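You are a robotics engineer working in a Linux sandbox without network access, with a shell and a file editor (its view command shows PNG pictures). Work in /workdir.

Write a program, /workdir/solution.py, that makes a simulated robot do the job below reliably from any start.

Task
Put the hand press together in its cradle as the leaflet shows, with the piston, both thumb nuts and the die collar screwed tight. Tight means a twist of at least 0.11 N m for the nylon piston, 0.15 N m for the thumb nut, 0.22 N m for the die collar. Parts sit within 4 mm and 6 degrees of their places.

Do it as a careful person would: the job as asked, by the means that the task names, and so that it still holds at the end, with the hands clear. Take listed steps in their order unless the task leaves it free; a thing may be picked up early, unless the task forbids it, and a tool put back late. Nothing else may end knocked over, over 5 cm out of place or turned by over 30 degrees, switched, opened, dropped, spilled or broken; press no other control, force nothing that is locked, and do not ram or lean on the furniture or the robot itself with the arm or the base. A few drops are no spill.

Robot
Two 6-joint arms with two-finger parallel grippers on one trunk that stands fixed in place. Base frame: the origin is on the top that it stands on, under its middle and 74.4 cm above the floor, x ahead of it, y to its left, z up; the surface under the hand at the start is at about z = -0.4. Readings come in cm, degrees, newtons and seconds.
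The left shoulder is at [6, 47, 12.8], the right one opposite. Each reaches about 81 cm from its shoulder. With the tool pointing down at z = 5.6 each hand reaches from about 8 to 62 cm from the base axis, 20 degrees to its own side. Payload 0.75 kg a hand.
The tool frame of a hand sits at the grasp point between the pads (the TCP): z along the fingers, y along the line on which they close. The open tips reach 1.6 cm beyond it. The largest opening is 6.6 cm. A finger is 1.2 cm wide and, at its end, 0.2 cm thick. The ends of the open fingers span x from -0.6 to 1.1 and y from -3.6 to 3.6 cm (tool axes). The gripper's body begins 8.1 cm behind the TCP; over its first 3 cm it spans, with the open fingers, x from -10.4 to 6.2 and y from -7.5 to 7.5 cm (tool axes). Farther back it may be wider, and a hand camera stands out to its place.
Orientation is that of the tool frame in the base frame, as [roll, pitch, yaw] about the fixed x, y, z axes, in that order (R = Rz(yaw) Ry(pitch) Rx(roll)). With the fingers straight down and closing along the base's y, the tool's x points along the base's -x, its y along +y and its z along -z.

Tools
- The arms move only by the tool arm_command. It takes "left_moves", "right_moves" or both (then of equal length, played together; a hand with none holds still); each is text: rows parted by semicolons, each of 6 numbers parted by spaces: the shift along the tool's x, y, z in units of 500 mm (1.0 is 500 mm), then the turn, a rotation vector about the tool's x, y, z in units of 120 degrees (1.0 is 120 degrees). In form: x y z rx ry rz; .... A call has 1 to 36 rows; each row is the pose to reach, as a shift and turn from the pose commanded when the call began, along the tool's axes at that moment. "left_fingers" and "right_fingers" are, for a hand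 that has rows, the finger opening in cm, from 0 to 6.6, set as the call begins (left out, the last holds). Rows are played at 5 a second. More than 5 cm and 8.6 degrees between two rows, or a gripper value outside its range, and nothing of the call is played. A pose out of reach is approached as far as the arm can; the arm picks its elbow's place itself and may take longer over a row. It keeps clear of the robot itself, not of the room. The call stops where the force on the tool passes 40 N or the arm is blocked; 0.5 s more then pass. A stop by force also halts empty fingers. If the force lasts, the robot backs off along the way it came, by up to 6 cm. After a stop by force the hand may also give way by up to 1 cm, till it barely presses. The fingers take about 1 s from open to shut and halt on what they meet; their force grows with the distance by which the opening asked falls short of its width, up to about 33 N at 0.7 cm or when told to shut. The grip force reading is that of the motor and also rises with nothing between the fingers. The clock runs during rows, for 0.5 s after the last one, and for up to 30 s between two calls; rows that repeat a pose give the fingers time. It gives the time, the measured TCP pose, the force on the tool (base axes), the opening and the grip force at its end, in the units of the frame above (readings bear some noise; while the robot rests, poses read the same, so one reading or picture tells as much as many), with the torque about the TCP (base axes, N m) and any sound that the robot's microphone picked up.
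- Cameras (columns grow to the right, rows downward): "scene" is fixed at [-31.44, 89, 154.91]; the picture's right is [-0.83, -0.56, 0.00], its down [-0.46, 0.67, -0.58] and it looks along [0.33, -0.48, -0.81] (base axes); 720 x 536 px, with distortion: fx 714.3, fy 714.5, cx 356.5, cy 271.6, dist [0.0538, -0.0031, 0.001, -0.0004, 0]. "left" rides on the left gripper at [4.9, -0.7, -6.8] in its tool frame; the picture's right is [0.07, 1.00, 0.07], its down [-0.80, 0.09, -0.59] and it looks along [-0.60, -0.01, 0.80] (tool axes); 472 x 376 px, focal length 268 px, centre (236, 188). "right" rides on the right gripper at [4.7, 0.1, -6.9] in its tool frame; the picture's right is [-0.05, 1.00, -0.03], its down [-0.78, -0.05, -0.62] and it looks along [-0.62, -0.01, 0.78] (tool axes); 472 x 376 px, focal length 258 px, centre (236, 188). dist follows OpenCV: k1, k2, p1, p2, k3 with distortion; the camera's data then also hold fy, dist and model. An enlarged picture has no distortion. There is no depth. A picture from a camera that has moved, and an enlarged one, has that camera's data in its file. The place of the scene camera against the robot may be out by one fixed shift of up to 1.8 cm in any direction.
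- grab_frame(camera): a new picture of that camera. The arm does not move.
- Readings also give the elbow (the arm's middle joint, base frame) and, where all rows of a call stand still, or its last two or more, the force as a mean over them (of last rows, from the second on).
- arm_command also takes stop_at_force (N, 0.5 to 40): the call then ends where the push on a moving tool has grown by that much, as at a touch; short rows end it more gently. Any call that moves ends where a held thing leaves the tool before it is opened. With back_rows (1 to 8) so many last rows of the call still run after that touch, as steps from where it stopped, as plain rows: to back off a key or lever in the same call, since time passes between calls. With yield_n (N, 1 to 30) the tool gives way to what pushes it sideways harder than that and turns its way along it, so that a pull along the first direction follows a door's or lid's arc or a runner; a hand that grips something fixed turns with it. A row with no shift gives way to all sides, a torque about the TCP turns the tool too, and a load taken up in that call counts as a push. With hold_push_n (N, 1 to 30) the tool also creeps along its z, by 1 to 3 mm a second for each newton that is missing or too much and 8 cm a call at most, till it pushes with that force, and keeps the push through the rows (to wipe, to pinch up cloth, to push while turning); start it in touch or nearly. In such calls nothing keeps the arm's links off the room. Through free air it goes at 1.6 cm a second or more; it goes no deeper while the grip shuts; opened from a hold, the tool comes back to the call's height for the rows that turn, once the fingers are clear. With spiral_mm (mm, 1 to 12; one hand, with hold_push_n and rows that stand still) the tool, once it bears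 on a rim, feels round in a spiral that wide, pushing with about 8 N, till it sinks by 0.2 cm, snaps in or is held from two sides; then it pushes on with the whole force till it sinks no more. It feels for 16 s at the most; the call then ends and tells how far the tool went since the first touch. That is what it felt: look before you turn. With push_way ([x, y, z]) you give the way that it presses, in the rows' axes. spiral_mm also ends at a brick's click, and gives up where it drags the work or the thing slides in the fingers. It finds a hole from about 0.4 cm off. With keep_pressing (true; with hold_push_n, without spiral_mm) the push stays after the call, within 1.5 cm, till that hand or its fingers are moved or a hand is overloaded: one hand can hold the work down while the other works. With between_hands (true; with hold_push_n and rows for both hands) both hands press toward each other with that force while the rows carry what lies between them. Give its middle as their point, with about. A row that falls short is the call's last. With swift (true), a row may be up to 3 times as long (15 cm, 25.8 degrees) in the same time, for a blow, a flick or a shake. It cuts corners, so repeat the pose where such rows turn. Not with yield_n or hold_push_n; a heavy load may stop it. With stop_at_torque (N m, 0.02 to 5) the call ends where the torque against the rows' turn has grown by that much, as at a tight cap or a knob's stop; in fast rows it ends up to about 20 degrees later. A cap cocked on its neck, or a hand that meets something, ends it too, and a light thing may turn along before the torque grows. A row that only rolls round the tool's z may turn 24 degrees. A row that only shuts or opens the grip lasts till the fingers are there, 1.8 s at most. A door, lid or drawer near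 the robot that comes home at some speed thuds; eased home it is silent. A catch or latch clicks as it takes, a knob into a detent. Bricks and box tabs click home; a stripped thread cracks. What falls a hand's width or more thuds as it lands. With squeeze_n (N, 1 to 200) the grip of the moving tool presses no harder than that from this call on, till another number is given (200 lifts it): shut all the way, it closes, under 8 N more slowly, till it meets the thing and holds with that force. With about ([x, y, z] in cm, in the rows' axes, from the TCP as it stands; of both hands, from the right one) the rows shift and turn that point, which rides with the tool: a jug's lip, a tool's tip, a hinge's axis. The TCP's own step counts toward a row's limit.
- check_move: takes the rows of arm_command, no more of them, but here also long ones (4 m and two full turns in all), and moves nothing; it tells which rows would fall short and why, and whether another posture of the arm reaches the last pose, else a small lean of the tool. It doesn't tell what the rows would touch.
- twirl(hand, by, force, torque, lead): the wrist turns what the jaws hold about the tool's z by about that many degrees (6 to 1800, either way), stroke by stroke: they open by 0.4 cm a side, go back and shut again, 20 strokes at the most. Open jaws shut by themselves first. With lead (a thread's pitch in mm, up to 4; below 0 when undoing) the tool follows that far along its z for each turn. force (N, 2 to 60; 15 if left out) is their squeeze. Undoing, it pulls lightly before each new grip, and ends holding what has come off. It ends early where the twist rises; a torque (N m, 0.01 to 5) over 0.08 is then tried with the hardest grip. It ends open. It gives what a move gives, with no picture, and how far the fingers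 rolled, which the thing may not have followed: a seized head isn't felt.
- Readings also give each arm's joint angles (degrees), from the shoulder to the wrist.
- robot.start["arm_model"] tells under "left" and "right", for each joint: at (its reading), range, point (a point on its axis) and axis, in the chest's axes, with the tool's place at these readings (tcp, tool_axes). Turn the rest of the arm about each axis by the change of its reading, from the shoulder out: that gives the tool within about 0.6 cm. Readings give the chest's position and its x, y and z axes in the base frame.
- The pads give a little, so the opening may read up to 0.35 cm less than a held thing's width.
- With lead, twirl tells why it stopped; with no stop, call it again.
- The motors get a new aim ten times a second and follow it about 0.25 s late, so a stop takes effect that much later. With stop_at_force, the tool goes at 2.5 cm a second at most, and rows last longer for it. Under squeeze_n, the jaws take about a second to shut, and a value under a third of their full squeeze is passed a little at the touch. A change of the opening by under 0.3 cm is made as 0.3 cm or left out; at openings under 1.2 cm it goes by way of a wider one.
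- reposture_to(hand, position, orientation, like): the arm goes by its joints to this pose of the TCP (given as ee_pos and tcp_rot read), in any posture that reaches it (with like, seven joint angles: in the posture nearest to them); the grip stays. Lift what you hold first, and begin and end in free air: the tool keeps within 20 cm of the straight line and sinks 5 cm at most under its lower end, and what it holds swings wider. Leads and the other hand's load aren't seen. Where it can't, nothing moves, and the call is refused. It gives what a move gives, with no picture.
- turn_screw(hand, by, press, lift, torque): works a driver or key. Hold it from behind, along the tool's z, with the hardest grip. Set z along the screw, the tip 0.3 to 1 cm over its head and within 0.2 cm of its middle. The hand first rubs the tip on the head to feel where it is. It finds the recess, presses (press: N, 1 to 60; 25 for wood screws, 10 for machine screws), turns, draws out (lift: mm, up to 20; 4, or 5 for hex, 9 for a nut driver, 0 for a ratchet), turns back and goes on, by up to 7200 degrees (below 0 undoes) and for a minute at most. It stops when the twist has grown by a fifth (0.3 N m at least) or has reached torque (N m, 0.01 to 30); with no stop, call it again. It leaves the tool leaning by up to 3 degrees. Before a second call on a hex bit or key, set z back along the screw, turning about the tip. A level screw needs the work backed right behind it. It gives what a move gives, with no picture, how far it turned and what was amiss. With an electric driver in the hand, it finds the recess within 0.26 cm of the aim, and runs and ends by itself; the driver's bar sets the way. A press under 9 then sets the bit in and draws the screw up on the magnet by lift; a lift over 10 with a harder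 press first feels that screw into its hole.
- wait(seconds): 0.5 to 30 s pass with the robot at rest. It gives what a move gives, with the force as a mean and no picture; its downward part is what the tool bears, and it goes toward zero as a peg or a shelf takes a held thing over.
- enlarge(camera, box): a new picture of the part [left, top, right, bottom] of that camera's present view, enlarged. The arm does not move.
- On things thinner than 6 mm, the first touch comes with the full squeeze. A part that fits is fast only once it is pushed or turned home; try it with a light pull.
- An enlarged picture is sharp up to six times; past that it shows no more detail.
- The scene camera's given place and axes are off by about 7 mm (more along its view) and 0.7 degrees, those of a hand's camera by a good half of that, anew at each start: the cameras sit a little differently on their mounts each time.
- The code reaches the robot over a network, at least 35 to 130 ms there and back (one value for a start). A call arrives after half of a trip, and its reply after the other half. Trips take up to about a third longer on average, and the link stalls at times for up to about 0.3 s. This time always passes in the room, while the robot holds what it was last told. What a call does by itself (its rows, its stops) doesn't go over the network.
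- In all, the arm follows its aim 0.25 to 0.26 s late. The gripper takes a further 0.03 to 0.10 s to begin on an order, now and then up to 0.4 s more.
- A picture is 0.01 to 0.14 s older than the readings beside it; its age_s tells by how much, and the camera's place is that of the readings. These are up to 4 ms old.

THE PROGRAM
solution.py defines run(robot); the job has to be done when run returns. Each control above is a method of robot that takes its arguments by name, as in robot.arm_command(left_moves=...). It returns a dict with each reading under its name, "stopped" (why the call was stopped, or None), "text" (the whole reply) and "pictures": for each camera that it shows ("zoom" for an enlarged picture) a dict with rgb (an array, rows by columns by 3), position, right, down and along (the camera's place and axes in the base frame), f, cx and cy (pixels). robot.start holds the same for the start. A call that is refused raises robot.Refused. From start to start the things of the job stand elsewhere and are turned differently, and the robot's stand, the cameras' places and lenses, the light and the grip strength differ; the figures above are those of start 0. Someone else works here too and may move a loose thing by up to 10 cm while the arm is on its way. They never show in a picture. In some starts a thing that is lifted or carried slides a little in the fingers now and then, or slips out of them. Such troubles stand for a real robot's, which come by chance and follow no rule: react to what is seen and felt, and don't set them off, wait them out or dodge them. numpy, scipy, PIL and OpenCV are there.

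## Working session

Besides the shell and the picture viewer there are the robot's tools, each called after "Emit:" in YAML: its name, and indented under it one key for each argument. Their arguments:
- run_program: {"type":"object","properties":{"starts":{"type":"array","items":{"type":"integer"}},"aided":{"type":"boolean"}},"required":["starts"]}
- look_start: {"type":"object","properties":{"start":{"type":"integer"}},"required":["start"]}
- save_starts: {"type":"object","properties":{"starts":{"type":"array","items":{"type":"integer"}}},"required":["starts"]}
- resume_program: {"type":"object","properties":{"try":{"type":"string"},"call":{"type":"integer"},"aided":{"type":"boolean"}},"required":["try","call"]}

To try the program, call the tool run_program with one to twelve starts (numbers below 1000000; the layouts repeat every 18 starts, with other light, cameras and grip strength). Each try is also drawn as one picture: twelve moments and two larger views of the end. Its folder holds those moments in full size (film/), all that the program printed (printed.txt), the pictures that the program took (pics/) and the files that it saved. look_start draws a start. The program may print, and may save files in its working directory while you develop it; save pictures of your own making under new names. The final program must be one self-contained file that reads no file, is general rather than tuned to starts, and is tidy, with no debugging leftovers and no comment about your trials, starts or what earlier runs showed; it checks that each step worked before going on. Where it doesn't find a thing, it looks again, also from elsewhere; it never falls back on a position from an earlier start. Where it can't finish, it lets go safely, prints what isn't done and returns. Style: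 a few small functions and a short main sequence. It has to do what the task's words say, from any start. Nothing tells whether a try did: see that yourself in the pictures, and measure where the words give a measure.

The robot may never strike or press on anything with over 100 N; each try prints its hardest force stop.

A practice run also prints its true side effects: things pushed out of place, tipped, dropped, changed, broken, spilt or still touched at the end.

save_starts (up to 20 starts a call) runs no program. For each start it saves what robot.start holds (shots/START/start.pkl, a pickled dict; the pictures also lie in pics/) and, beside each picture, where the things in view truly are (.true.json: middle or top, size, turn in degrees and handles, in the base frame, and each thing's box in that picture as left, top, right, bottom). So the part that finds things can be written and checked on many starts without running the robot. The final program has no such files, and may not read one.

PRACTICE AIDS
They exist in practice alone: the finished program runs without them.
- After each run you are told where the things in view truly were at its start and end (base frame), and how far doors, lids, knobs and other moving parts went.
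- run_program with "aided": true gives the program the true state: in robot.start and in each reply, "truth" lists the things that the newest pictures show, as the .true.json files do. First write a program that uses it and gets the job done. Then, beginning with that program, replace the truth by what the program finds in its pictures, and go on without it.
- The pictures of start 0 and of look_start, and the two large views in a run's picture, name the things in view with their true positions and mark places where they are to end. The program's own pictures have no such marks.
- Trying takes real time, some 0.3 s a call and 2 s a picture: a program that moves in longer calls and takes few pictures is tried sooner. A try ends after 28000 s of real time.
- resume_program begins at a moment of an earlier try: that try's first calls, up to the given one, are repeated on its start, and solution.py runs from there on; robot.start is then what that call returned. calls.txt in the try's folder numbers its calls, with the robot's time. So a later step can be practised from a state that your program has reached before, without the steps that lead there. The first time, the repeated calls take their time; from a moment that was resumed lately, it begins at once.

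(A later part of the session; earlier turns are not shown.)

```bash
cd /workdir && ls && wc -l src/*
```

```text
build.py
dev
ed.py
exp
mk.sh
pics
runs
shots
solution.py
src
start0
truth_all.py
  101 src/10_geometry.py
  117 src/20_shapes.py
  221 src/30_arm.py
   93 src/40_calibration.py
  104 src/50_fitting.py
  113 src/55_search.py
   94 src/60_moving.py
  136 src/65_looking.py
  111 src/70_planning.py
  220 src/75_handling.py
  137 src/80_assembly.py
 1447 total
```

```bash
cd /workdir && cat src/10_geometry.py src/20_shapes.py src/30_arm.py
```

```text
"""Puts the hand press together in its cradle.

Lengths are in cm and angles in degrees; a pose is a 4 x 4 matrix in the base frame.
The arms first calibrate themselves on pictures of the bench. Every part is then found,
and measured again in the hand, by fitting its edges to the hand cameras' pictures.
"""
import itertools

import cv2
import numpy as np
from numpy.linalg import inv, norm
from scipy.ndimage import map_coordinates
from scipy.optimize import least_squares
from scipy.spatial import ConvexHull
from scipy.spatial.transform import Rotation

UP = np.array([0.0, 0.0, 1.0])
DOWN = np.diag([-1.0, 1.0, -1.0])


class Trouble(Exception):
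    """A step did not work out."""


# ---------------------------------------------------------------- geometry

def pose(place=(0, 0, 0), turn=np.eye(3)):
    T = np.eye(4)
    T[:3, :3], T[:3, 3] = turn, place
    return T


def rot(vector):
    return cv2.Rodrigues(np.radians(np.asarray(vector, float)))[0]


def rx(angle):
    return rot([angle, 0, 0])


def ry(angle):
    return rot([0, angle, 0])


def rz(angle):
    return rot([0, 0, angle])


def rotvec(T):
    return Rotation.from_matrix(T[:3, :3]).as_rotvec(degrees=True)


def unit(v):
    return np.asarray(v, float) / (norm(v, axis=-1, keepdims=True) + 1e-12)


def apply(T, points):
    return np.asarray(points, float) @ T[:3, :3].T + T[:3, 3]


def moved(T, shift=(0, 0, 0), turn=(0, 0, 0), about=None):
    """The pose turned about a point (its own origin by default) and shifted, in base axes."""
    about = T[:3, 3] if about is None else about
    R = rot(turn)
    return pose(about + shift - R @ about, R) @ T


def raised(T, height):
    return moved(T, UP * height)


def line(A, B, pace):
    """Poses from A to B, at most pace apart."""
    shift, turn = B[:3, 3] - A[:3, 3], rotvec(B @ inv(A))
    count = int(np.clip(np.ceil(max(norm(shift) / pace, norm(turn) / 6)), 1, 35))
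    return [moved(A, shift * k, turn * k) for k in np.linspace(0, 1, count + 1)]


def gap(A, B, lever=6):
    """How far two poses are apart, with their turn counted at the end of a lever."""
    return max(norm(A[:3, 3] - B[:3, 3]), lever * np.radians(norm(rotvec(A @ inv(B)))))


def heading(v):
    return np.degrees(np.arctan2(v[1], v[0]))


def wrapped(angle, period=360):
    return (angle + period / 2) % period - period / 2


def tilt(T):
    return np.degrees(np.arccos(np.clip(T[2, 2], -1, 1)))


def swing(a, b):
    """The rotation vector that takes direction a to direction b."""
    axis = np.cross(a, b)
    return unit(axis) * np.degrees(np.arctan2(norm(axis), a @ b))


# ---------------------------------------------------------------- shapes

def circle(r, z, x=0.0, y=0.0):
    a = np.linspace(0, 2 * np.pi, 28 if r > 0.6 else 12, endpoint=False)
    return np.c_[x + r * np.cos(a), y + r * np.sin(a), np.full(len(a), z)]


def rod(r, low, high, x=0.0, y=0.0):
    return np.vstack([circle(r, low, x, y), circle(r, high, x, y)])


def pin(r, low, high, chamfer, x=0.0):
    return np.vstack([rod(r, low, high - 2 * chamfer, x), circle(r - chamfer, high, x)])


def slab(half_outline, low, high):
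    return np.array([(x, s * y, z) for x, y in half_outline for s in (1, -1) for z in (low, high)])


def pair(piece, mirror=(-1, 1, 1)):
    return [piece, piece * mirror]


class Shape:
    """Convex pieces and the rims of their holes (points, piece, facing), with edge samples."""

    def __init__(self, pieces, rims=(), spacing=0.25):
        self.pieces, self.corners = pieces, np.vstack(pieces)
        self.middle, self.half = (self.corners.max(0) + self.corners.min(0)) / 2, np.ptp(self.corners, axis=0) / 2
        self.planes, edges = [], []
        for k, points in enumerate(pieces):
            hull = ConvexHull(points)
            normals = hull.equations[:, :3]
            self.planes.append(np.unique(hull.equations.round(5), axis=0))
            for f, (corners, others) in enumerate(zip(hull.simplices, hull.neighbors)):
                edges += [np.r_[points[corners[c - 1]], points[corners[c - 2]], normals[f], normals[g], k, 0]
                          for c, g in enumerate(others) if g > f and normals[f] @ normals[g] < 0.9999]
        for points, k, facing in rims:
            edges += [np.r_[a, b, UP * facing, UP * facing, k, 1]
                      for a, b in zip(points, np.roll(points, 1, axis=0))]
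        edges = np.array(edges)
        length = norm(edges[:, 3:6] - edges[:, :3], axis=1)
        count = np.maximum(1, np.round(length / spacing)).astype(int)
        share = np.concatenate([(np.arange(n) + 0.5) / n for n in count])[:, None]
        start, end, self.side_a, self.side_b, flags = np.hsplit(np.repeat(edges, count, axis=0), [3, 6, 9, 12])
        self.points = start + share * (end - start)
        self.along = unit(end - start)
        self.length = np.repeat(length / count, count)
        self.piece = flags[:, 0]
        self.sharp = ((self.side_a * self.side_b).sum(1) < 0.85) | (flags[:, 1] > 0)

    def hides(self, eye, points, own=-1, margin=0.01):
        hidden = np.zeros(len(points), bool)
        for k, planes in enumerate(self.planes):
            a = planes[:, :3] @ eye + planes[:, 3] - margin
            b = points @ planes[:, :3].T + planes[:, 3] - margin
            t = a / (a - b + 1e-12)
            enter = np.where(a > 0, np.where(b > 0, 2, t), 0).max(1)
            leave = np.where((a <= 0) & (b > 0), t, 1).min(1)
            hidden |= (enter < leave) & (own != k)
        return hidden

    def visible(self, eye):
        """Indices of the samples that show as edges from this point."""
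        sight = unit(eye - self.points)
        a, b = (self.side_a * sight).sum(1), (self.side_b * sight).sum(1)
        k = np.flatnonzero((a * b < 0) | (self.sharp & (a > 0.05) & (b > 0.05)))
        return k[~self.hides(eye, self.points[k], self.piece[k])]

    def distance(self, points):
        return np.min([(points @ p[:, :3].T + p[:, 3]).max(-1) for p in self.planes], axis=0)


BAR = 1.24
BAR_PIECES = [slab([(-7.06, 1.27), (-1.98, 3.2), (1.98, 3.2), (7.06, 1.27)], 0, BAR),
              *pair(slab([(7.06, 1.27), (8.49, 1.05)], 0, BAR)),
              *pair(slab([(8.49, 1.05), (13.39, 1.05), (13.68, 0.76)], 0, BAR))]
POST = np.array([(x, y, z) for x in (10.95, 13.02)
                 for y, z in ((1.17, 2.74), (2.49, 2.74), (2.49, 9.08), (1.44, 9.08), (1.17, 8.35))])
END_STOP = np.vstack([slab([(13.82, 1.89), (14.96, 1.89)], 2.74, 5.15),
                      slab([(14.08, 1.89), (14.96, 1.89)], 5.15, 5.87)])
STUD_X = 4.9
SHAPES = {
    "cradle": Shape([slab([(-15.6, 5.2), (15.6, 5.2)], 0, 0.42), slab([(-15.08, 4.22), (15.08, 4.22)], 0.42, 2.74),
                     *pair(POST), *pair(POST * (1, -1, 1)), *pair(END_STOP),
                     *pair(slab([(10.95, 1.17), (13.02, 1.17)], 2.74, 4.16))], spacing=0.5),
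    "pale bar": Shape(BAR_PIECES + [rod(0.32, BAR, 2.5)], spacing=0.35),
    "dark bar": Shape(BAR_PIECES, [(circle(r, BAR, x), 0, 1) for r, x in ((1.53, 0), (0.35, STUD_X), (0.35, -STUD_X))],
                      spacing=0.35),
    "piston": Shape([rod(1.62, 0, 1.28), pin(1.08, 1.28, 6.6, 0.16)], [(circle(0.38, 0), 0, -1)]),
    "barrel": Shape([slab([(-5.93, 0.75), (-1.12, 2.07), (1.12, 2.07), (5.93, 0.75)], 0, 0.3),
                     pin(1.46, 0.3, 6.22, 0.1), *pair(pin(0.29, 0.3, 2.72, 0.11, STUD_X))],
                    [(circle(1.16, 6.22), 1, 1), (circle(1.16, 0), 0, -1)]),
    "nut": Shape([rod(0.7, 0, 0.45), rod(1.07, 0.45, 1.49)], [(circle(0.31, 1.49), 1, 1), (circle(0.31, 0), 0, -1)]),
    "die": Shape([rod(1.05, 0, 0.49), rod(1.42, 0.49, 0.87), rod(1.02, 0.87, 1.4)]),
    "collar": Shape([rod(1.92, 0, 1.58)], [(circle(1.1, 1.58), 0, 1), (circle(1.47, 0), 0, -1)]),
    "board": Shape([slab([(-11.35, 9.95), (11.35, 9.95)], 0, 0.78), rod(0.8, 0.78, 2.3, -1.8, 5), rod(0.27, 0.78, 2.3, 8.1, 5)],
                   spacing=0.5),
    "rack": Shape([slab([(-18.5, 14), (18.5, 14)], 0, 1.4)], spacing=9),
    "robot": Shape([rod(5.5, 0, 3), rod(3, 3, 60), *pair(rod(6, 0, 20, 6, 47), (1, -1, 1)),
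                    *pair(slab([(-9, 9), (14.5, 9)], -1, -0.3) + (0, 47, 0), (1, -1, 1))], spacing=9),
    "leaflet": Shape([np.array([(x, y, z) for x in (-21, 21) for y, z in ((-9.65, 0), (5.5, 0), (5.5, 26.5))])], spacing=1),
}
TINTS = {"barrel": (0.25, 0.25, -0.5), "collar": (0.5, 0.5, -1), "nut": (0.5, 0.5, -1), "piston": (-1.5, 0, 1.7),
         "pale bar": (0.1, 0.1, 0.1), "dark bar": (-0.4, -0.4, 0)}
LEVEL = ("cradle", "board", "leaflet")
ROUND = ("piston", "nut", "die", "collar")
FAINT = ("piston", "die")
FINGER = Shape([np.array([(x, y, 1.58) for x in (-0.17, 0.85) for y in (0, 0.2)]
                         + [(-1.55, 0, -6), (2.65, 0, -6), (-2.9, 2.1, -4.7), (2.9, 2.1, -4.7)])], spacing=0.4)
PALM = np.vstack([np.mgrid[x0:x1:4j, -y:y:(2 + int(y)) * 1j, z0:z1:3j].reshape(3, -1).T for x0, x1, y, z0, z1 in (
    (-2.2, 2.2, 7.5, -9.6, -6.8), (-4, 2.5, 3.3, -22, -9.6), (4.2, 6.2, 1, -9, -6.9), (-11.5, -6, 3.6, -14.3, -9.5))])
FINGER_OUTLINE = np.vstack([np.linspace((-0.2, 0, 1.45), (-0.98, 0, -3), 8),
                            np.linspace((-0.05, 0, 1.58), (0.75, 0, 1.58), 6),
                            np.linspace((0.89, 0.25, 1.3), (1.63, 0.98, -1.6), 8)])


# ---------------------------------------------------------------- arms and cameras

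JOINTS = [0, 1, 3, 4, 5, 6]
WIDE = 6.6


def camera_pose(picture):
    axes = np.c_[picture["right"], picture["down"], picture["along"]]
    return pose(picture["position"], Rotation.from_matrix(axes).as_matrix())


def rows_for(steps):
    return "; ".join(" ".join(f"{v:.6f}" for v in np.r_[T[:3, 3] / 50, rotvec(T) / 120]) for T in steps)


def finger_poses(tool, opening):
    return [tool @ pose((0, side * opening / 2, 0), np.diag([1, side, 1])) for side in (1, -1)]


def hand_points(opening):
    return np.vstack([PALM] + [apply(T, FINGER.points[::2]) for T in finger_poses(np.eye(4), opening)])


class View:
    """A hand camera's picture with the true poses of the camera and the tool."""

    def __init__(self, arm, picture, rgb):
        self.arm, self.joints, self.opening, self.rgb = arm, arm.joints, arm.opening, rgb
        self.read = camera_pose(picture) @ inv(arm.given_mount)
        f = picture["f"]
        self.lens = np.array([[f, 0, picture["cx"] - 0.5], [0, f, picture["cy"] - 0.5], [0, 0, 1]])
        self.locate()

    def locate(self):
        self.tool = self.arm.correction(self.joints) @ self.read
        self.camera = self.tool @ self.arm.mount
        self.eye = self.camera[:3, 3]
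        self.matrix = self.lens @ inv(self.camera)[:3]

    def project(self, points):
        p = points @ self.matrix[:, :3].T + self.matrix[:, 3]
        return p[..., :2] / np.maximum(p[..., 2:], 0.5)

    def shows(self, points):
        """Which points lie in the picture and not behind a finger."""
        u = self.project(points)
        shown = (u > 3).all(1) & (u < np.array(self.rgb.shape[1::-1]) - 4).all(1)
        for T in finger_poses(self.tool, self.opening):
            shown &= ~FINGER.hides(apply(inv(T), self.eye), apply(inv(T), points), margin=0.08)
        return shown

    def flattened(self, image, corner, cell, size):
        """The image laid on a level grid that begins at corner, and where it is valid."""
        H = self.matrix @ np.array([[cell, 0, corner[0]], [0, cell, corner[1]], [0, 0, corner[2]], [0, 0, 1]])
        clear = np.ones(self.rgb.shape[:2], np.uint8)
        for T in finger_poses(self.tool, self.opening):
            outline = cv2.convexHull(self.project(apply(T, FINGER.points)).astype(np.int32))
            cv2.fillConvexPoly(clear, outline, 0)
            cv2.polylines(clear, [outline], True, 0, 16)
        flat, valid = (cv2.warpPerspective(a, H, size, flags=cv2.INTER_LINEAR | cv2.WARP_INVERSE_MAP)
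                       for a in (image, clear))
        ahead = H[2, 0] * np.arange(size[0]) + H[2, 1] * np.arange(size[1])[:, None] + H[2, 2] > 1
        return flat, (valid > 0) & ahead


class Arm:
    """One arm. Its joints and its camera are not quite where they read; `errors` holds by how much.

    `load` is the thing in its hand and `held` is that thing's pose as seen from the tool.
    """

    def __init__(self, robot, side):
        self.robot, self.side = robot, side
        self.sign = 1 if side == "left" else -1
        model, chest = robot.start["arm_model"][side], np.array(robot.start["chest position"])
        self.rest, self.limits = np.array(model["at"])[JOINTS], np.array(model["range"])[JOINTS]
        self.axes, self.pivots = unit(np.array(model["axis"])[JOINTS]), np.array(model["point"])[JOINTS] + chest
        self.rest_tool = pose(model["tcp"] + chest, Rotation.from_matrix(np.transpose(model["tool_axes"])).as_matrix())
        self.wrist_point = apply(inv(self.rest_tool), self.pivots[4])
        self.span = norm(self.pivots[2] - self.pivots[1]) + norm(self.pivots[4] - self.pivots[2])
        self.errors, self.load, self.held = np.zeros(12), None, None
        self.take(robot.start)
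        picture = robot.start["pictures"][side]
        self.given_mount = inv(self.read) @ camera_pose(picture)
        self.focal, self.frame = picture["f"], np.array(picture["rgb"].shape[1::-1])

    def take(self, reply):
        angles = Rotation.from_euler("xyz", reply[self.side + "_tcp_rot"], degrees=True)
        self.read = pose(reply[self.side + "_ee_pos"], angles.as_matrix())
        self.joints = np.array(reply[self.side + "_joint angles"])[JOINTS]
        self.opening, self.wrist = reply[self.side + "_opening"], -self.sign * self.joints[5]
        self.push = reply[self.side + "_ft_force"][2]
        self.twist = -self.read[:3, 2] @ reply[self.side + "_torque"]

    @property
    def tool(self):
        return self.correction(self.joints) @ self.read

    @property
    def mount(self):
        return pose(self.errors[6:9], rot(self.errors[9:])) @ self.given_mount

    def bearing(self, point):
        return heading(point - self.pivots[0])

    def chain(self, joints):
        T, axes, pivots = np.eye(4), [], []
        for axis, pivot, angle in zip(self.axes, self.pivots, joints - self.rest):
            axes.append(T[:3, :3] @ axis)
            pivots.append(apply(T, pivot))
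            T = T @ moved(np.eye(4), turn=axis * angle, about=pivot)
        return T @ self.rest_tool, np.array(axes), np.array(pivots)

    def correction(self, joints):
        """From the tool pose that is read to the true one."""
        return self.chain(joints + self.errors[:6])[0] @ inv(self.chain(joints)[0])

    def stretch(self, target):
        """The share of its length to which the arm is stretched at a tool pose."""
        return norm(apply(target, self.wrist_point) - self.pivots[1]) / self.span

    def solve(self, target, spare=8):
        """Joint readings for a true tool pose, or None if it is out of reach."""
        if self.stretch(target) > 1:
            return None
        bearing = self.bearing(target[:3, 3])
        joints = np.array([-self.sign * bearing, 0, 90, 0, 90, self.sign * wrapped(heading(-target[:3, 0]) - bearing)])
        for _ in range(25):
            T, axes, pivots = self.chain(joints)
            miss = np.r_[target[:3, 3] - T[:3, 3], 0.3 * rotvec(target @ inv(T))]
            if norm(miss) < 0.003:
                joints -= self.errors[:6]
                inside = (joints > self.limits[:, 0] + spare) & (joints < self.limits[:, 1] - spare)
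                return joints if inside.all() and joints[4] > 15 else None
            J = np.r_[np.radians(np.cross(axes, T[:3, 3] - pivots)).T, 0.3 * axes.T]
            step = np.linalg.solve(J.T @ J + 1e-4 * np.eye(6), J.T @ miss)
            joints += step * min(1, 25 / abs(step).max())
        return None

    def allows(self, target):
        """Whether the tool can be at this pose without coming too near the arm's own foot."""
        if norm(apply(target, hand_points(WIDE)) - self.pivots[0] * (1, 1, 0), axis=1).min() > 18:
            return True
        step = inv(self.read) @ self.reading_for(raised(target, -0.5))
        return "no clear posture" not in self.robot.check_move(**{self.side + "_moves": rows_for([step])})["text"]

    def play(self, steps, opening=None, **options):
        """One arm command; the steps are poses as seen from the tool. Tells whether a rising twist ended it."""
        if opening is not None:
            options[self.side + "_fingers"] = float(np.clip(opening, 0, WIDE))
        reply = self.robot.arm_command(**{self.side + "_moves": rows_for(steps)}, **options)
        self.take(reply)
        if self.load:
            self.load.pose = self.tool @ self.held
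        if reply["stopped"] and "torque grew" not in reply["stopped"]:
            raise Trouble(f"the {self.side} arm was stopped: {reply['stopped']}")
        return bool(reply["stopped"])

    def reading_for(self, target):
        joints = self.solve(target, spare=0)
        return inv(self.correction(self.joints if joints is None else joints)) @ target

    def follow(self, poses, opening=None):
        """Along true tool poses, taking the first one for where the tool is."""
        first, *rest = map(self.reading_for, poses)
        self.play([inv(first) @ T for T in rest + rest[-1:]], opening)

    def move(self, target, opening=None, pace=2.0):
        self.follow(line(self.tool, target, pace), opening)

    def nudge(self, target):
        """Half of the way to a pose, and again while it is far off. The soft joints would jump past a full step."""
        for tolerance in (0.1, 0.25, 0.25, 0.25, 0.3, 0.3):
            miss, turn = (target - self.tool)[:3, 3], rotvec(target @ inv(self.tool))
            if max(norm(miss * (1, 1, 0.7)), norm(turn) / 10) > tolerance:
                self.move(moved(self.tool, miss / 2, turn / 2), pace=0.3)

    def settle(self, target, tolerance):
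        """The soft joints stop short, so the rest of the way is asked for again."""
        for _ in range(5):
            if gap(self.tool, target) > tolerance:
                self.move(target, pace=0.8)

    def roll(self, angle, pace=20, **options):
        count = int(abs(angle) / pace) + 1
        return self.play([pose(turn=rz(angle * min(1, k / count))) for k in range(1, count + 3)], **options)

    def route(self, start, end):
        """The tool poses on the way between two sets of joint readings."""
        count = int(2 + max(abs(end - start)[:3].max() / 3, (abs(end - start)[3:].sum() + abs(end - start)[0]) / 7))
        return [self.chain(start + k * (end - start))[0] for k in np.linspace(0, 1, count)]

    def travel(self, joints, opening=None):
        """Through free air to these joint readings."""
        poses = self.route(self.joints, joints)
        for k in range(0, len(poses) - 1, 24):
            steps = [inv(poses[k]) @ T for T in poses[k + 1:k + 25]]
            self.play(steps + steps[-1:], opening)

    def grip(self, opening, squeeze=200):
        self.play([np.eye(4)] * 4, opening, squeeze_n=squeeze)

    def picture(self, box):
        return self.robot.enlarge(camera=self.side, box=[float(b) for b in box])["pictures"]["zoom"]

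    def wide_view(self):
        """The whole field of view at twice the sharpness."""
        w, h = self.frame // 2
        tiles = [[self.picture((i * w, j * h, i * w + w, j * h + h)) for i in (0, 1)] for j in (0, 1)]
        return View(self, tiles[0][0], np.vstack([np.hstack([t["rgb"] for t in row]) for row in tiles]))

    def view_of(self, thing):
        if thing.radius > 10:
            return self.wide_view()
        p = apply(inv(self.tool @ self.mount), thing.middle)
        half = self.frame / 2 * np.clip(self.focal * (0.8 * thing.radius + 1) / max(p[2], 1) / (self.frame[1] / 2), 1 / 6, 1)
        middle = np.clip(self.frame / 2 + self.focal * p[:2] / max(p[2], 1), half, self.frame - half)
        picture = self.picture(np.r_[middle - half, middle + half])
        return View(self, picture, picture["rgb"])
```

```bash
cd /workdir && cat src/40_calibration.py src/50_fitting.py src/55_search.py
```

```text
# ---------------------------------------------------------------- calibration

def log_image(rgb, blur):
    return cv2.GaussianBlur(np.log(rgb.astype(np.float32) + 12), (0, 0), blur)


def bench_marks(view, cell=0.06, size=800):
    """Specks on the bench: their rough places, their rays in the camera, their descriptors."""
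    middle = view.eye[:2] + 8 * unit(view.camera[:2, 2])
    corner = np.r_[middle - cell * size / 2, 0]
    flat, valid = view.flattened(log_image(view.rgb, 0.8).mean(2), corner, cell, (size, size))
    detail = np.clip(128 + 600 * (flat - cv2.GaussianBlur(flat, (0, 0), 12)), 0, 255).astype(np.uint8)
    mask = cv2.erode(valid.astype(np.uint8), np.ones((15, 15)))
    keys, descriptors = cv2.SIFT_create(contrastThreshold=0.02).detectAndCompute(detail, mask)
    best = np.argsort([-key.response for key in keys])[:1200]
    places = corner + cell * np.array([(*keys[k].pt, 0) for k in best]).reshape(-1, 3)
    return places, unit(apply(inv(view.camera), places)), descriptors[best] if len(best) else None


def shared_marks(views):
    """Rows of (view, other view, ray, other ray) for specks that two pictures share."""
    marks, rows = [bench_marks(view) for view in views], []
    for i, j in itertools.combinations(range(len(views)), 2):
        (place_i, ray_i, look_i), (place_j, ray_j, look_j) = marks[i], marks[j]
        if norm(views[i].eye - views[j].eye) > 36 or min(len(place_i), len(place_j)) < 20:
            continue
        found = [(a.queryIdx, a.trainIdx) for a, b in cv2.BFMatcher().knnMatch(look_i, look_j, k=2)
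                 if a.distance < 0.75 * b.distance and norm(place_i[a.queryIdx] - place_j[a.trainIdx]) < 10]
        if len(found) < 12:
            continue
        a, b = np.transpose(found)
        good = cv2.findHomography(place_i[a, :2], place_j[b, :2], cv2.RANSAC, 0.15)[1].ravel() > 0
        if good.sum() >= 12:
            rows += [np.r_[i, j, ray_i[u], ray_j[v]] for u, v in zip(a[good][:60], b[good][:60])]
    return np.array(rows)


def finger_outline(views):
    """The signed distance in pixels from the outline of the open fingers, which all these pictures share."""
    grey = np.percentile([cv2.cvtColor(view.rgb, cv2.COLOR_RGB2GRAY) for view in views], 65, axis=0)
    grey = cv2.GaussianBlur(grey.astype(np.float32), (0, 0), 1)
    near = np.ones((25, 25))
    dark, light = cv2.erode(grey, near), cv2.dilate(grey, near)
    finger = np.where(light - dark > 25, grey < (dark + light) / 2, grey < 70).astype(np.uint8)
    outside, inside = (cv2.distanceTransform(m, cv2.DIST_L2, cv2.DIST_MASK_PRECISE) for m in (1 - finger, finger))
    return cv2.GaussianBlur(np.where(finger, 0.5 - inside, outside - 0.5), (0, 0), 1)


def finger_misses(view, outline):
    points = np.vstack([apply(T, FINGER_OUTLINE) for T in finger_poses(view.tool, view.opening)])
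    return map_coordinates(outline, view.project(points).T[::-1], order=1, mode="nearest")


def tamed(misses, tolerance):
    return np.sign(misses) * tolerance * np.sqrt(np.log1p((misses / tolerance) ** 2))


def calibrate(arms, views):
    """Sets the arms' errors so that the pictures agree on the bench top, and returns its height."""
    rows = shared_marks(views)
    if len(rows) < 500:
        raise Trouble("the bench shows too few marks to calibrate the arms")
    i, j = rows[:, :2].T.astype(int)
    own = [[view for view in views if view.arm is arm] for arm in arms]
    outlines = [finger_outline(v) for v in own]
    usual = np.r_[np.tile([1, 1, 1, 3, 3, 3, 0.5, 0.5, 0.5, 0.4, 0.4, 0.3], len(arms)), 1]

    def misses(x, tolerance):
        for arm, errors in zip(arms, x[:-1].reshape(-1, 12)):
            arm.errors = errors
        for view in views:
            view.locate()
        cameras = np.array([view.camera for view in views])
        spots, ranges = [], 0
        for k, rays in ((i, rows[:, 2:5]), (j, rows[:, 5:8])):
            rays = np.einsum("nab,nb->na", cameras[k, :3, :3], rays)
            reach = (x[-1] - cameras[k, 2, 3]) / rays[:, 2]
            spots.append(cameras[k, :2, 3] + reach[:, None] * rays[:, :2])
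            ranges = ranges - reach / rays[:, 2]
        across = unit(np.cross(cameras[j, :3, 3] - cameras[i, :3, 3], rays)[:, :2])
        gap = (spots[1] - spots[0]) * 1000 / ranges[:, None]
        off = np.r_[(gap * across).sum(1), (gap * across[:, ::-1] * (1, -1)).sum(1)]
        fingers = np.concatenate([finger_misses(v[0], outline) for v, outline in zip(own, outlines)])
        return np.r_[tamed(off, tolerance), 3 * tamed(fingers, 2 * tolerance), 3 * x / usual]

    x = np.zeros(len(usual))
    for tolerance in (20, 3, 0.8):
        x = least_squares(misses, x, args=(tolerance,), max_nfev=15).x
    if np.median(abs(misses(x, 0.8))) > 1:
        raise Trouble("the arms' calibration does not settle")
    return x[-1]


# ---------------------------------------------------------------- fitting shapes to pictures

STEPS = np.arange(-12, 13)


class Thing:
    """A shape at a pose. `match` tells how well its edges showed in the last fit, from 0 to 1."""

    def __init__(self, name, T, size, match=0.0):
        self.name, self.shape, self.pose, self.size, self.match = name, SHAPES[name], T, size, match
        self.radius, self.misses = norm(self.shape.half) * size, 0

    def at(self, T):
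        return Thing(self.name, T, self.size, self.match)

    def outer(self, points):
        return apply(self.pose, np.asarray(points) * self.size)

    def inner(self, points):
        return apply(inv(self.pose), points) / self.size

    @property
    def middle(self):
        return self.outer(self.shape.middle)

    @property
    def bottom(self):
        return self.outer(self.shape.corners)[:, 2].min()

    def doubts(self, seen):
        """Whether a fit is too poor to be this thing. Each time that it is missed, less is asked."""
        return seen.match < max(0.3, (0.35 if self.name in FAINT else 0.46) - 0.04 * self.misses)

    def edges(self, view, others):
        """The edge samples that the view shows: their places, directions and lengths."""
        k = self.shape.visible(self.inner(view.eye))
        k = k[view.shows(self.outer(self.shape.points[k]))]
        for other in others:
            k = k[~other.shape.hides(other.inner(view.eye), other.inner(self.outer(self.shape.points[k])), margin=-0.03)]
        return self.outer(self.shape.points[k]), self.shape.along[k] @ self.pose[:3, :3].T, self.shape.length[k]


def edge_peaks(view, points, along, reach):
    """Searches the picture across each edge. In search steps: the shift per cm, the peaks, their strength."""
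    u = view.project(points)
    tangent = unit(view.project(points + 0.01 * along) - u)
    normal = tangent[:, ::-1] * (1, -1)
    depth = points @ view.matrix[2, :3] + view.matrix[2, 3]
    step = max(0.7, reach * view.lens[0, 0] / np.median(depth) / 10)
    low, high = np.maximum(u.min(0) - 16 * step, 0).astype(int), (u.max(0) + 16 * step).astype(int)
    image = log_image(view.rgb[low[1]:high[1], low[0]:high[0]], max(0.7, 0.6 * step))
    lines = (u - low)[:, None] + step * STEPS[:, None] * normal[:, None]
    profile = sum(cv2.remap(image, (lines + step * k * tangent[:, None]).astype(np.float32), None, cv2.INTER_LINEAR,
                            borderMode=cv2.BORDER_REPLICATE) for k in (-1.5, 0, 1.5)) / 3
    slope = norm(profile[:, 2:] - profile[:, :-2], axis=2)
    before, here, after = slope[:, :-2], slope[:, 1:-1], slope[:, 2:]
    peaks = STEPS[2:-2] + np.clip((after - before) / (4 * here - 2 * before - 2 * after + 1e-6), -0.5, 0.5)
    strength = np.where((here >= before) & (here > after), here ** 2 / (here ** 2 + 0.1 ** 2), 0)
    shift = normal @ view.matrix[:2, :3] - (normal * u).sum(1)[:, None] * view.matrix[2, :3]
    return shift / (depth[:, None] * step), peaks, strength


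def fit(thing, views, slack, reaches, others=(), frame=None):
    """The thing moved onto the pictures' edges.

    slack says how far it may plausibly shift, turn and grow, along and about the axes of frame.
    """
    frame = pose(thing.middle) if frame is None else frame
    axes, x, stiffness = frame[:3, :3], np.zeros(7), 1 / np.square(slack)
    now = thing.at(thing.pose)
    for reach in reaches:
        rows, centre = [], frame[:3, 3] + axes @ x[:3]
        for view in views:
            points, along, length = now.edges(view, others)
            if len(points) > 8:
                shift, peaks, strength = edge_peaks(view, points, along, reach)
                J = np.c_[shift @ axes, np.radians(np.cross(points - centre, shift)) @ axes,
                          (shift * (points - now.pose[:3, 3])).sum(1)]
                rows.append((J, peaks, strength, length))
        if not rows:
            return Thing(thing.name, thing.pose, thing.size)
        J, peaks, strength, length = map(np.concatenate, zip(*rows))
        change = np.zeros(7)
        for spread in (5, 4, 3, 2.5, 2, 1.5, 1.5):
            pull = strength * np.exp(-0.5 * ((peaks - (J @ change)[:, None]) / spread) ** 2)
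            total = pull.sum(1) + 1e-9
            weighted = J.T * (length * total / (total + 0.3) / spread)
            change = np.linalg.solve(weighted @ J + np.diag(stiffness),
                                     weighted @ ((pull * peaks).sum(1) / total) - stiffness * x)
        x += change
        now = Thing(thing.name, moved(now.pose, axes @ change[:3], axes @ change[3:6], centre),
                    now.size * (1 + change[6]), np.average(pull.max(1), weights=length))
    return now


def improved(best, poses, views, slack, reaches, **options):
    """The best fit so far, unless the thing fits clearly better from one of these poses."""
    guesses = [fit(best.at(T), views, slack, reaches[:3], **options) for T in poses]
    for guess in sorted(guesses, key=lambda guess: -guess.match)[:3]:
        other = fit(guess, views, slack, reaches, **options)
        best = other if other.match > max(best.match + 0.03, 0.48) else best
    return best


# ---------------------------------------------------------------- searching the bench

class Map:
    """What several views agree on, height by height: level edges, as doubled-angle vectors, and colour."""

    def __init__(self, views, low, high, cell):
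        self.views, self.low, self.cell = views, np.array(low, float), cell
        self.size = tuple(int(n) for n in np.subtract(high, low) / cell)
        self.x, self.y = np.meshgrid(*(self.low[k] + cell * np.arange(self.size[k]) for k in (0, 1)))
        self.places = np.c_[self.x.ravel(), self.y.ravel(), np.zeros(self.x.size)]
        self.images = [cv2.convertScaleAbs(log_image(view.rgb, 8 * cell), alpha=80, beta=-196) for view in views]
        self.levels = {}

    def level(self, height):
        z = 4 * self.cell * round(height / (4 * self.cell))
        if z not in self.levels:
            edges, colours, weights = 0, 0, 0.02
            for view, image in zip(self.views, self.images):
                flat, valid = view.flattened(image, np.r_[self.low, z], self.cell, self.size)
                flat = flat / np.float32(80)
                slope = ((cv2.Sobel(flat, -1, 1, 0) + 1j * cv2.Sobel(flat, -1, 0, 1)) ** 2).sum(2)
                slant = np.hypot(self.x - view.eye[0], self.y - view.eye[1]) / (view.eye[2] - z)
                weight = (cv2.erode(valid.astype(np.uint8), np.ones((3, 3))) / (1 + slant ** 2) ** 2).astype(np.float32)
                edges = edges + weight * slope / (abs(slope) + 0.1)
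                colours, weights = colours + weight[..., None] * flat, weights + weight
            self.levels[z] = edges / weights, colours / weights[..., None]
        return self.levels[z]

    def outline_fit(self, thing, cells, free):
        """How well the outline of the thing, seen from above, fits when it is shifted to these cells."""
        k = thing.shape.visible(thing.inner(thing.middle + 60 * UP))
        k = k[thing.outer(thing.shape.points[k])[:, 2] < 8][::1 + len(k) // 120]
        points, along = thing.outer(thing.shape.points[k]), thing.shape.along[k] @ thing.pose[:3, :3].T
        vectors = (-(along[:, 0] - 1j * along[:, 1]) ** 2 * thing.shape.length[k]).astype(np.complex64)
        offsets = np.round(points[:, :2] / self.cell).astype(int) @ (1, self.size[0])
        return sum(vector * self.level(z)[0].take(cells + offset, mode="clip") * free.take(cells + offset, mode="clip")
                   for vector, offset, z in zip(vectors, offsets, points[:, 2])).real / abs(vectors).sum()

    def colour_fit(self, thing, free):
        """How much each cell stands out from its surroundings: in the thing's colour, or else as a spot."""
        colour = self.level(thing.middle[2])[1]
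        colour = (colour - cv2.medianBlur((80 * colour).astype(np.uint8), 45) / 80) * free[..., None]
        if thing.name != "die":
            return cv2.GaussianBlur(colour @ TINTS.get(thing.name, (0, 0, 0)), (0, 0), 5).ravel()
        contrast = cv2.GaussianBlur(norm(colour, axis=2), (0, 0), 5)
        beside = [np.roll(contrast, step, (0, 1)) + np.roll(contrast, -step, (0, 1))
                  for step in (18 * circle(1, 0)[:14, :2]).astype(int)]
        return (2 * contrast - np.max(beside, axis=0)).ravel()

    def candidates(self, guesses, known):
        """Places for a thing, the likeliest first, each with its likeliest guesses and a score."""
        taken = np.zeros(self.size[::-1], np.uint8)
        for outline in (other.outer(piece)[:, :2] for other in known for piece in other.shape.pieces):
            cv2.fillConvexPoly(taken, cv2.convexHull(((outline - self.low) / self.cell).astype(np.int32)), 1)
        free = cv2.dilate(taken, np.ones((5, 5))) == 0
        colour = self.colour_fit(guesses[0], free) - taken.ravel()
        cells = np.flatnonzero(colour >= np.sort(colour)[-30000:][0])
        colour, places = np.minimum(colour[cells], 0.3), self.places[cells]
        scores = np.array([self.outline_fit(guess, cells, free) + colour for guess in guesses], np.float32)
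        peaks = scores.max(0)
        while peaks.max() > -1:
            best = peaks.argmax()
            distance = norm(places - places[best], axis=1) / self.cell
            local, spots = scores[:, distance < 4], places[distance < 4]
            yield [guesses[k].at(moved(guesses[k].pose, spots[local[k].argmax()]))
                   for k in np.argsort(-local.max(1))[:5]], (colour[best] + local.max()) / 2
            peaks[distance < 10] = -1


def resting(name, size, turn, height):
    """The thing turned like this over the origin, with its lowest point at this height."""
    shape = SHAPES[name]
    place = -turn @ shape.middle * size
    place[2] = height - size * (shape.corners @ turn[2]).min()
    return Thing(name, pose(place, turn), size)


def guesses_for(name, size, floors):
    """The ways in which a thing may be lying at these heights."""
    def spun(step, tilts=(0,), span=360):
        return [rz(a) @ ry(t) for t in tilts for a in range(0, span, step)]

    turns = {
        "cradle": spun(3, span=180), "pale bar": spun(3, span=180), "dark bar": spun(3, span=180),
        "leaflet": [rz(a) for a in range(-140, -40, 2)],
        "board": [rz(a) for a in range(-160, -20, 3)],
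        "barrel": spun(6, span=180) + [turn @ rx(t) for turn in spun(10) for t in (12, 96)],
        "piston": spun(360) + spun(10, (90, 96, 104)),
        "die": spun(360) + spun(30, (20, 38, 55, 90)),
    }.get(name, spun(360, (0, 180)) + spun(30, (20, 38, 90)))
    sizes = [size] if size else [0.92, 0.96, 1.0, 1.04, 1.08]
    return [resting(name, s, turn, floor) for s in sizes for turn in turns for floor in floors]


def nearest_views(views, thing, count):
    share = np.array([view.shows(thing.outer(thing.shape.points[::5])).mean() for view in views])
    distance = np.array([norm(view.eye - thing.middle) for view in views])
    return [views[k] for k in np.argsort(-share / distance)[:count] if share[k] > 0.2]


def search(name, size, floors, chart, known):
    """The best match on the map for a thing, away from the known ones."""
    slack = ([1, 1, 0.2, 0.3, 0.3, 3] if name in LEVEL else [0.7, 0.7, 0.5, 12, 12, 10]) + [0.001 if size else 0.05]
    reaches = chart.cell * np.array([3, 2.5, 2, 1.3, 1, 0.7])
    found = []
    for count, (guesses, score) in zip(range(30), chart.candidates(guesses_for(name, size, floors), known)):
        if count >= 3 and (name in LEVEL or max(thing.match for thing, _ in found) > 0.58):
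            break
        views = nearest_views(chart.views, guesses[0], 5)
        found += [(fit(guess, views, slack, reaches), score) for guess in guesses[:1 if name in LEVEL else 5]]
    return max(found, key=lambda f: f[0].match + f[1] + 0.04 * f[0].pose[2, 2])[0]
```

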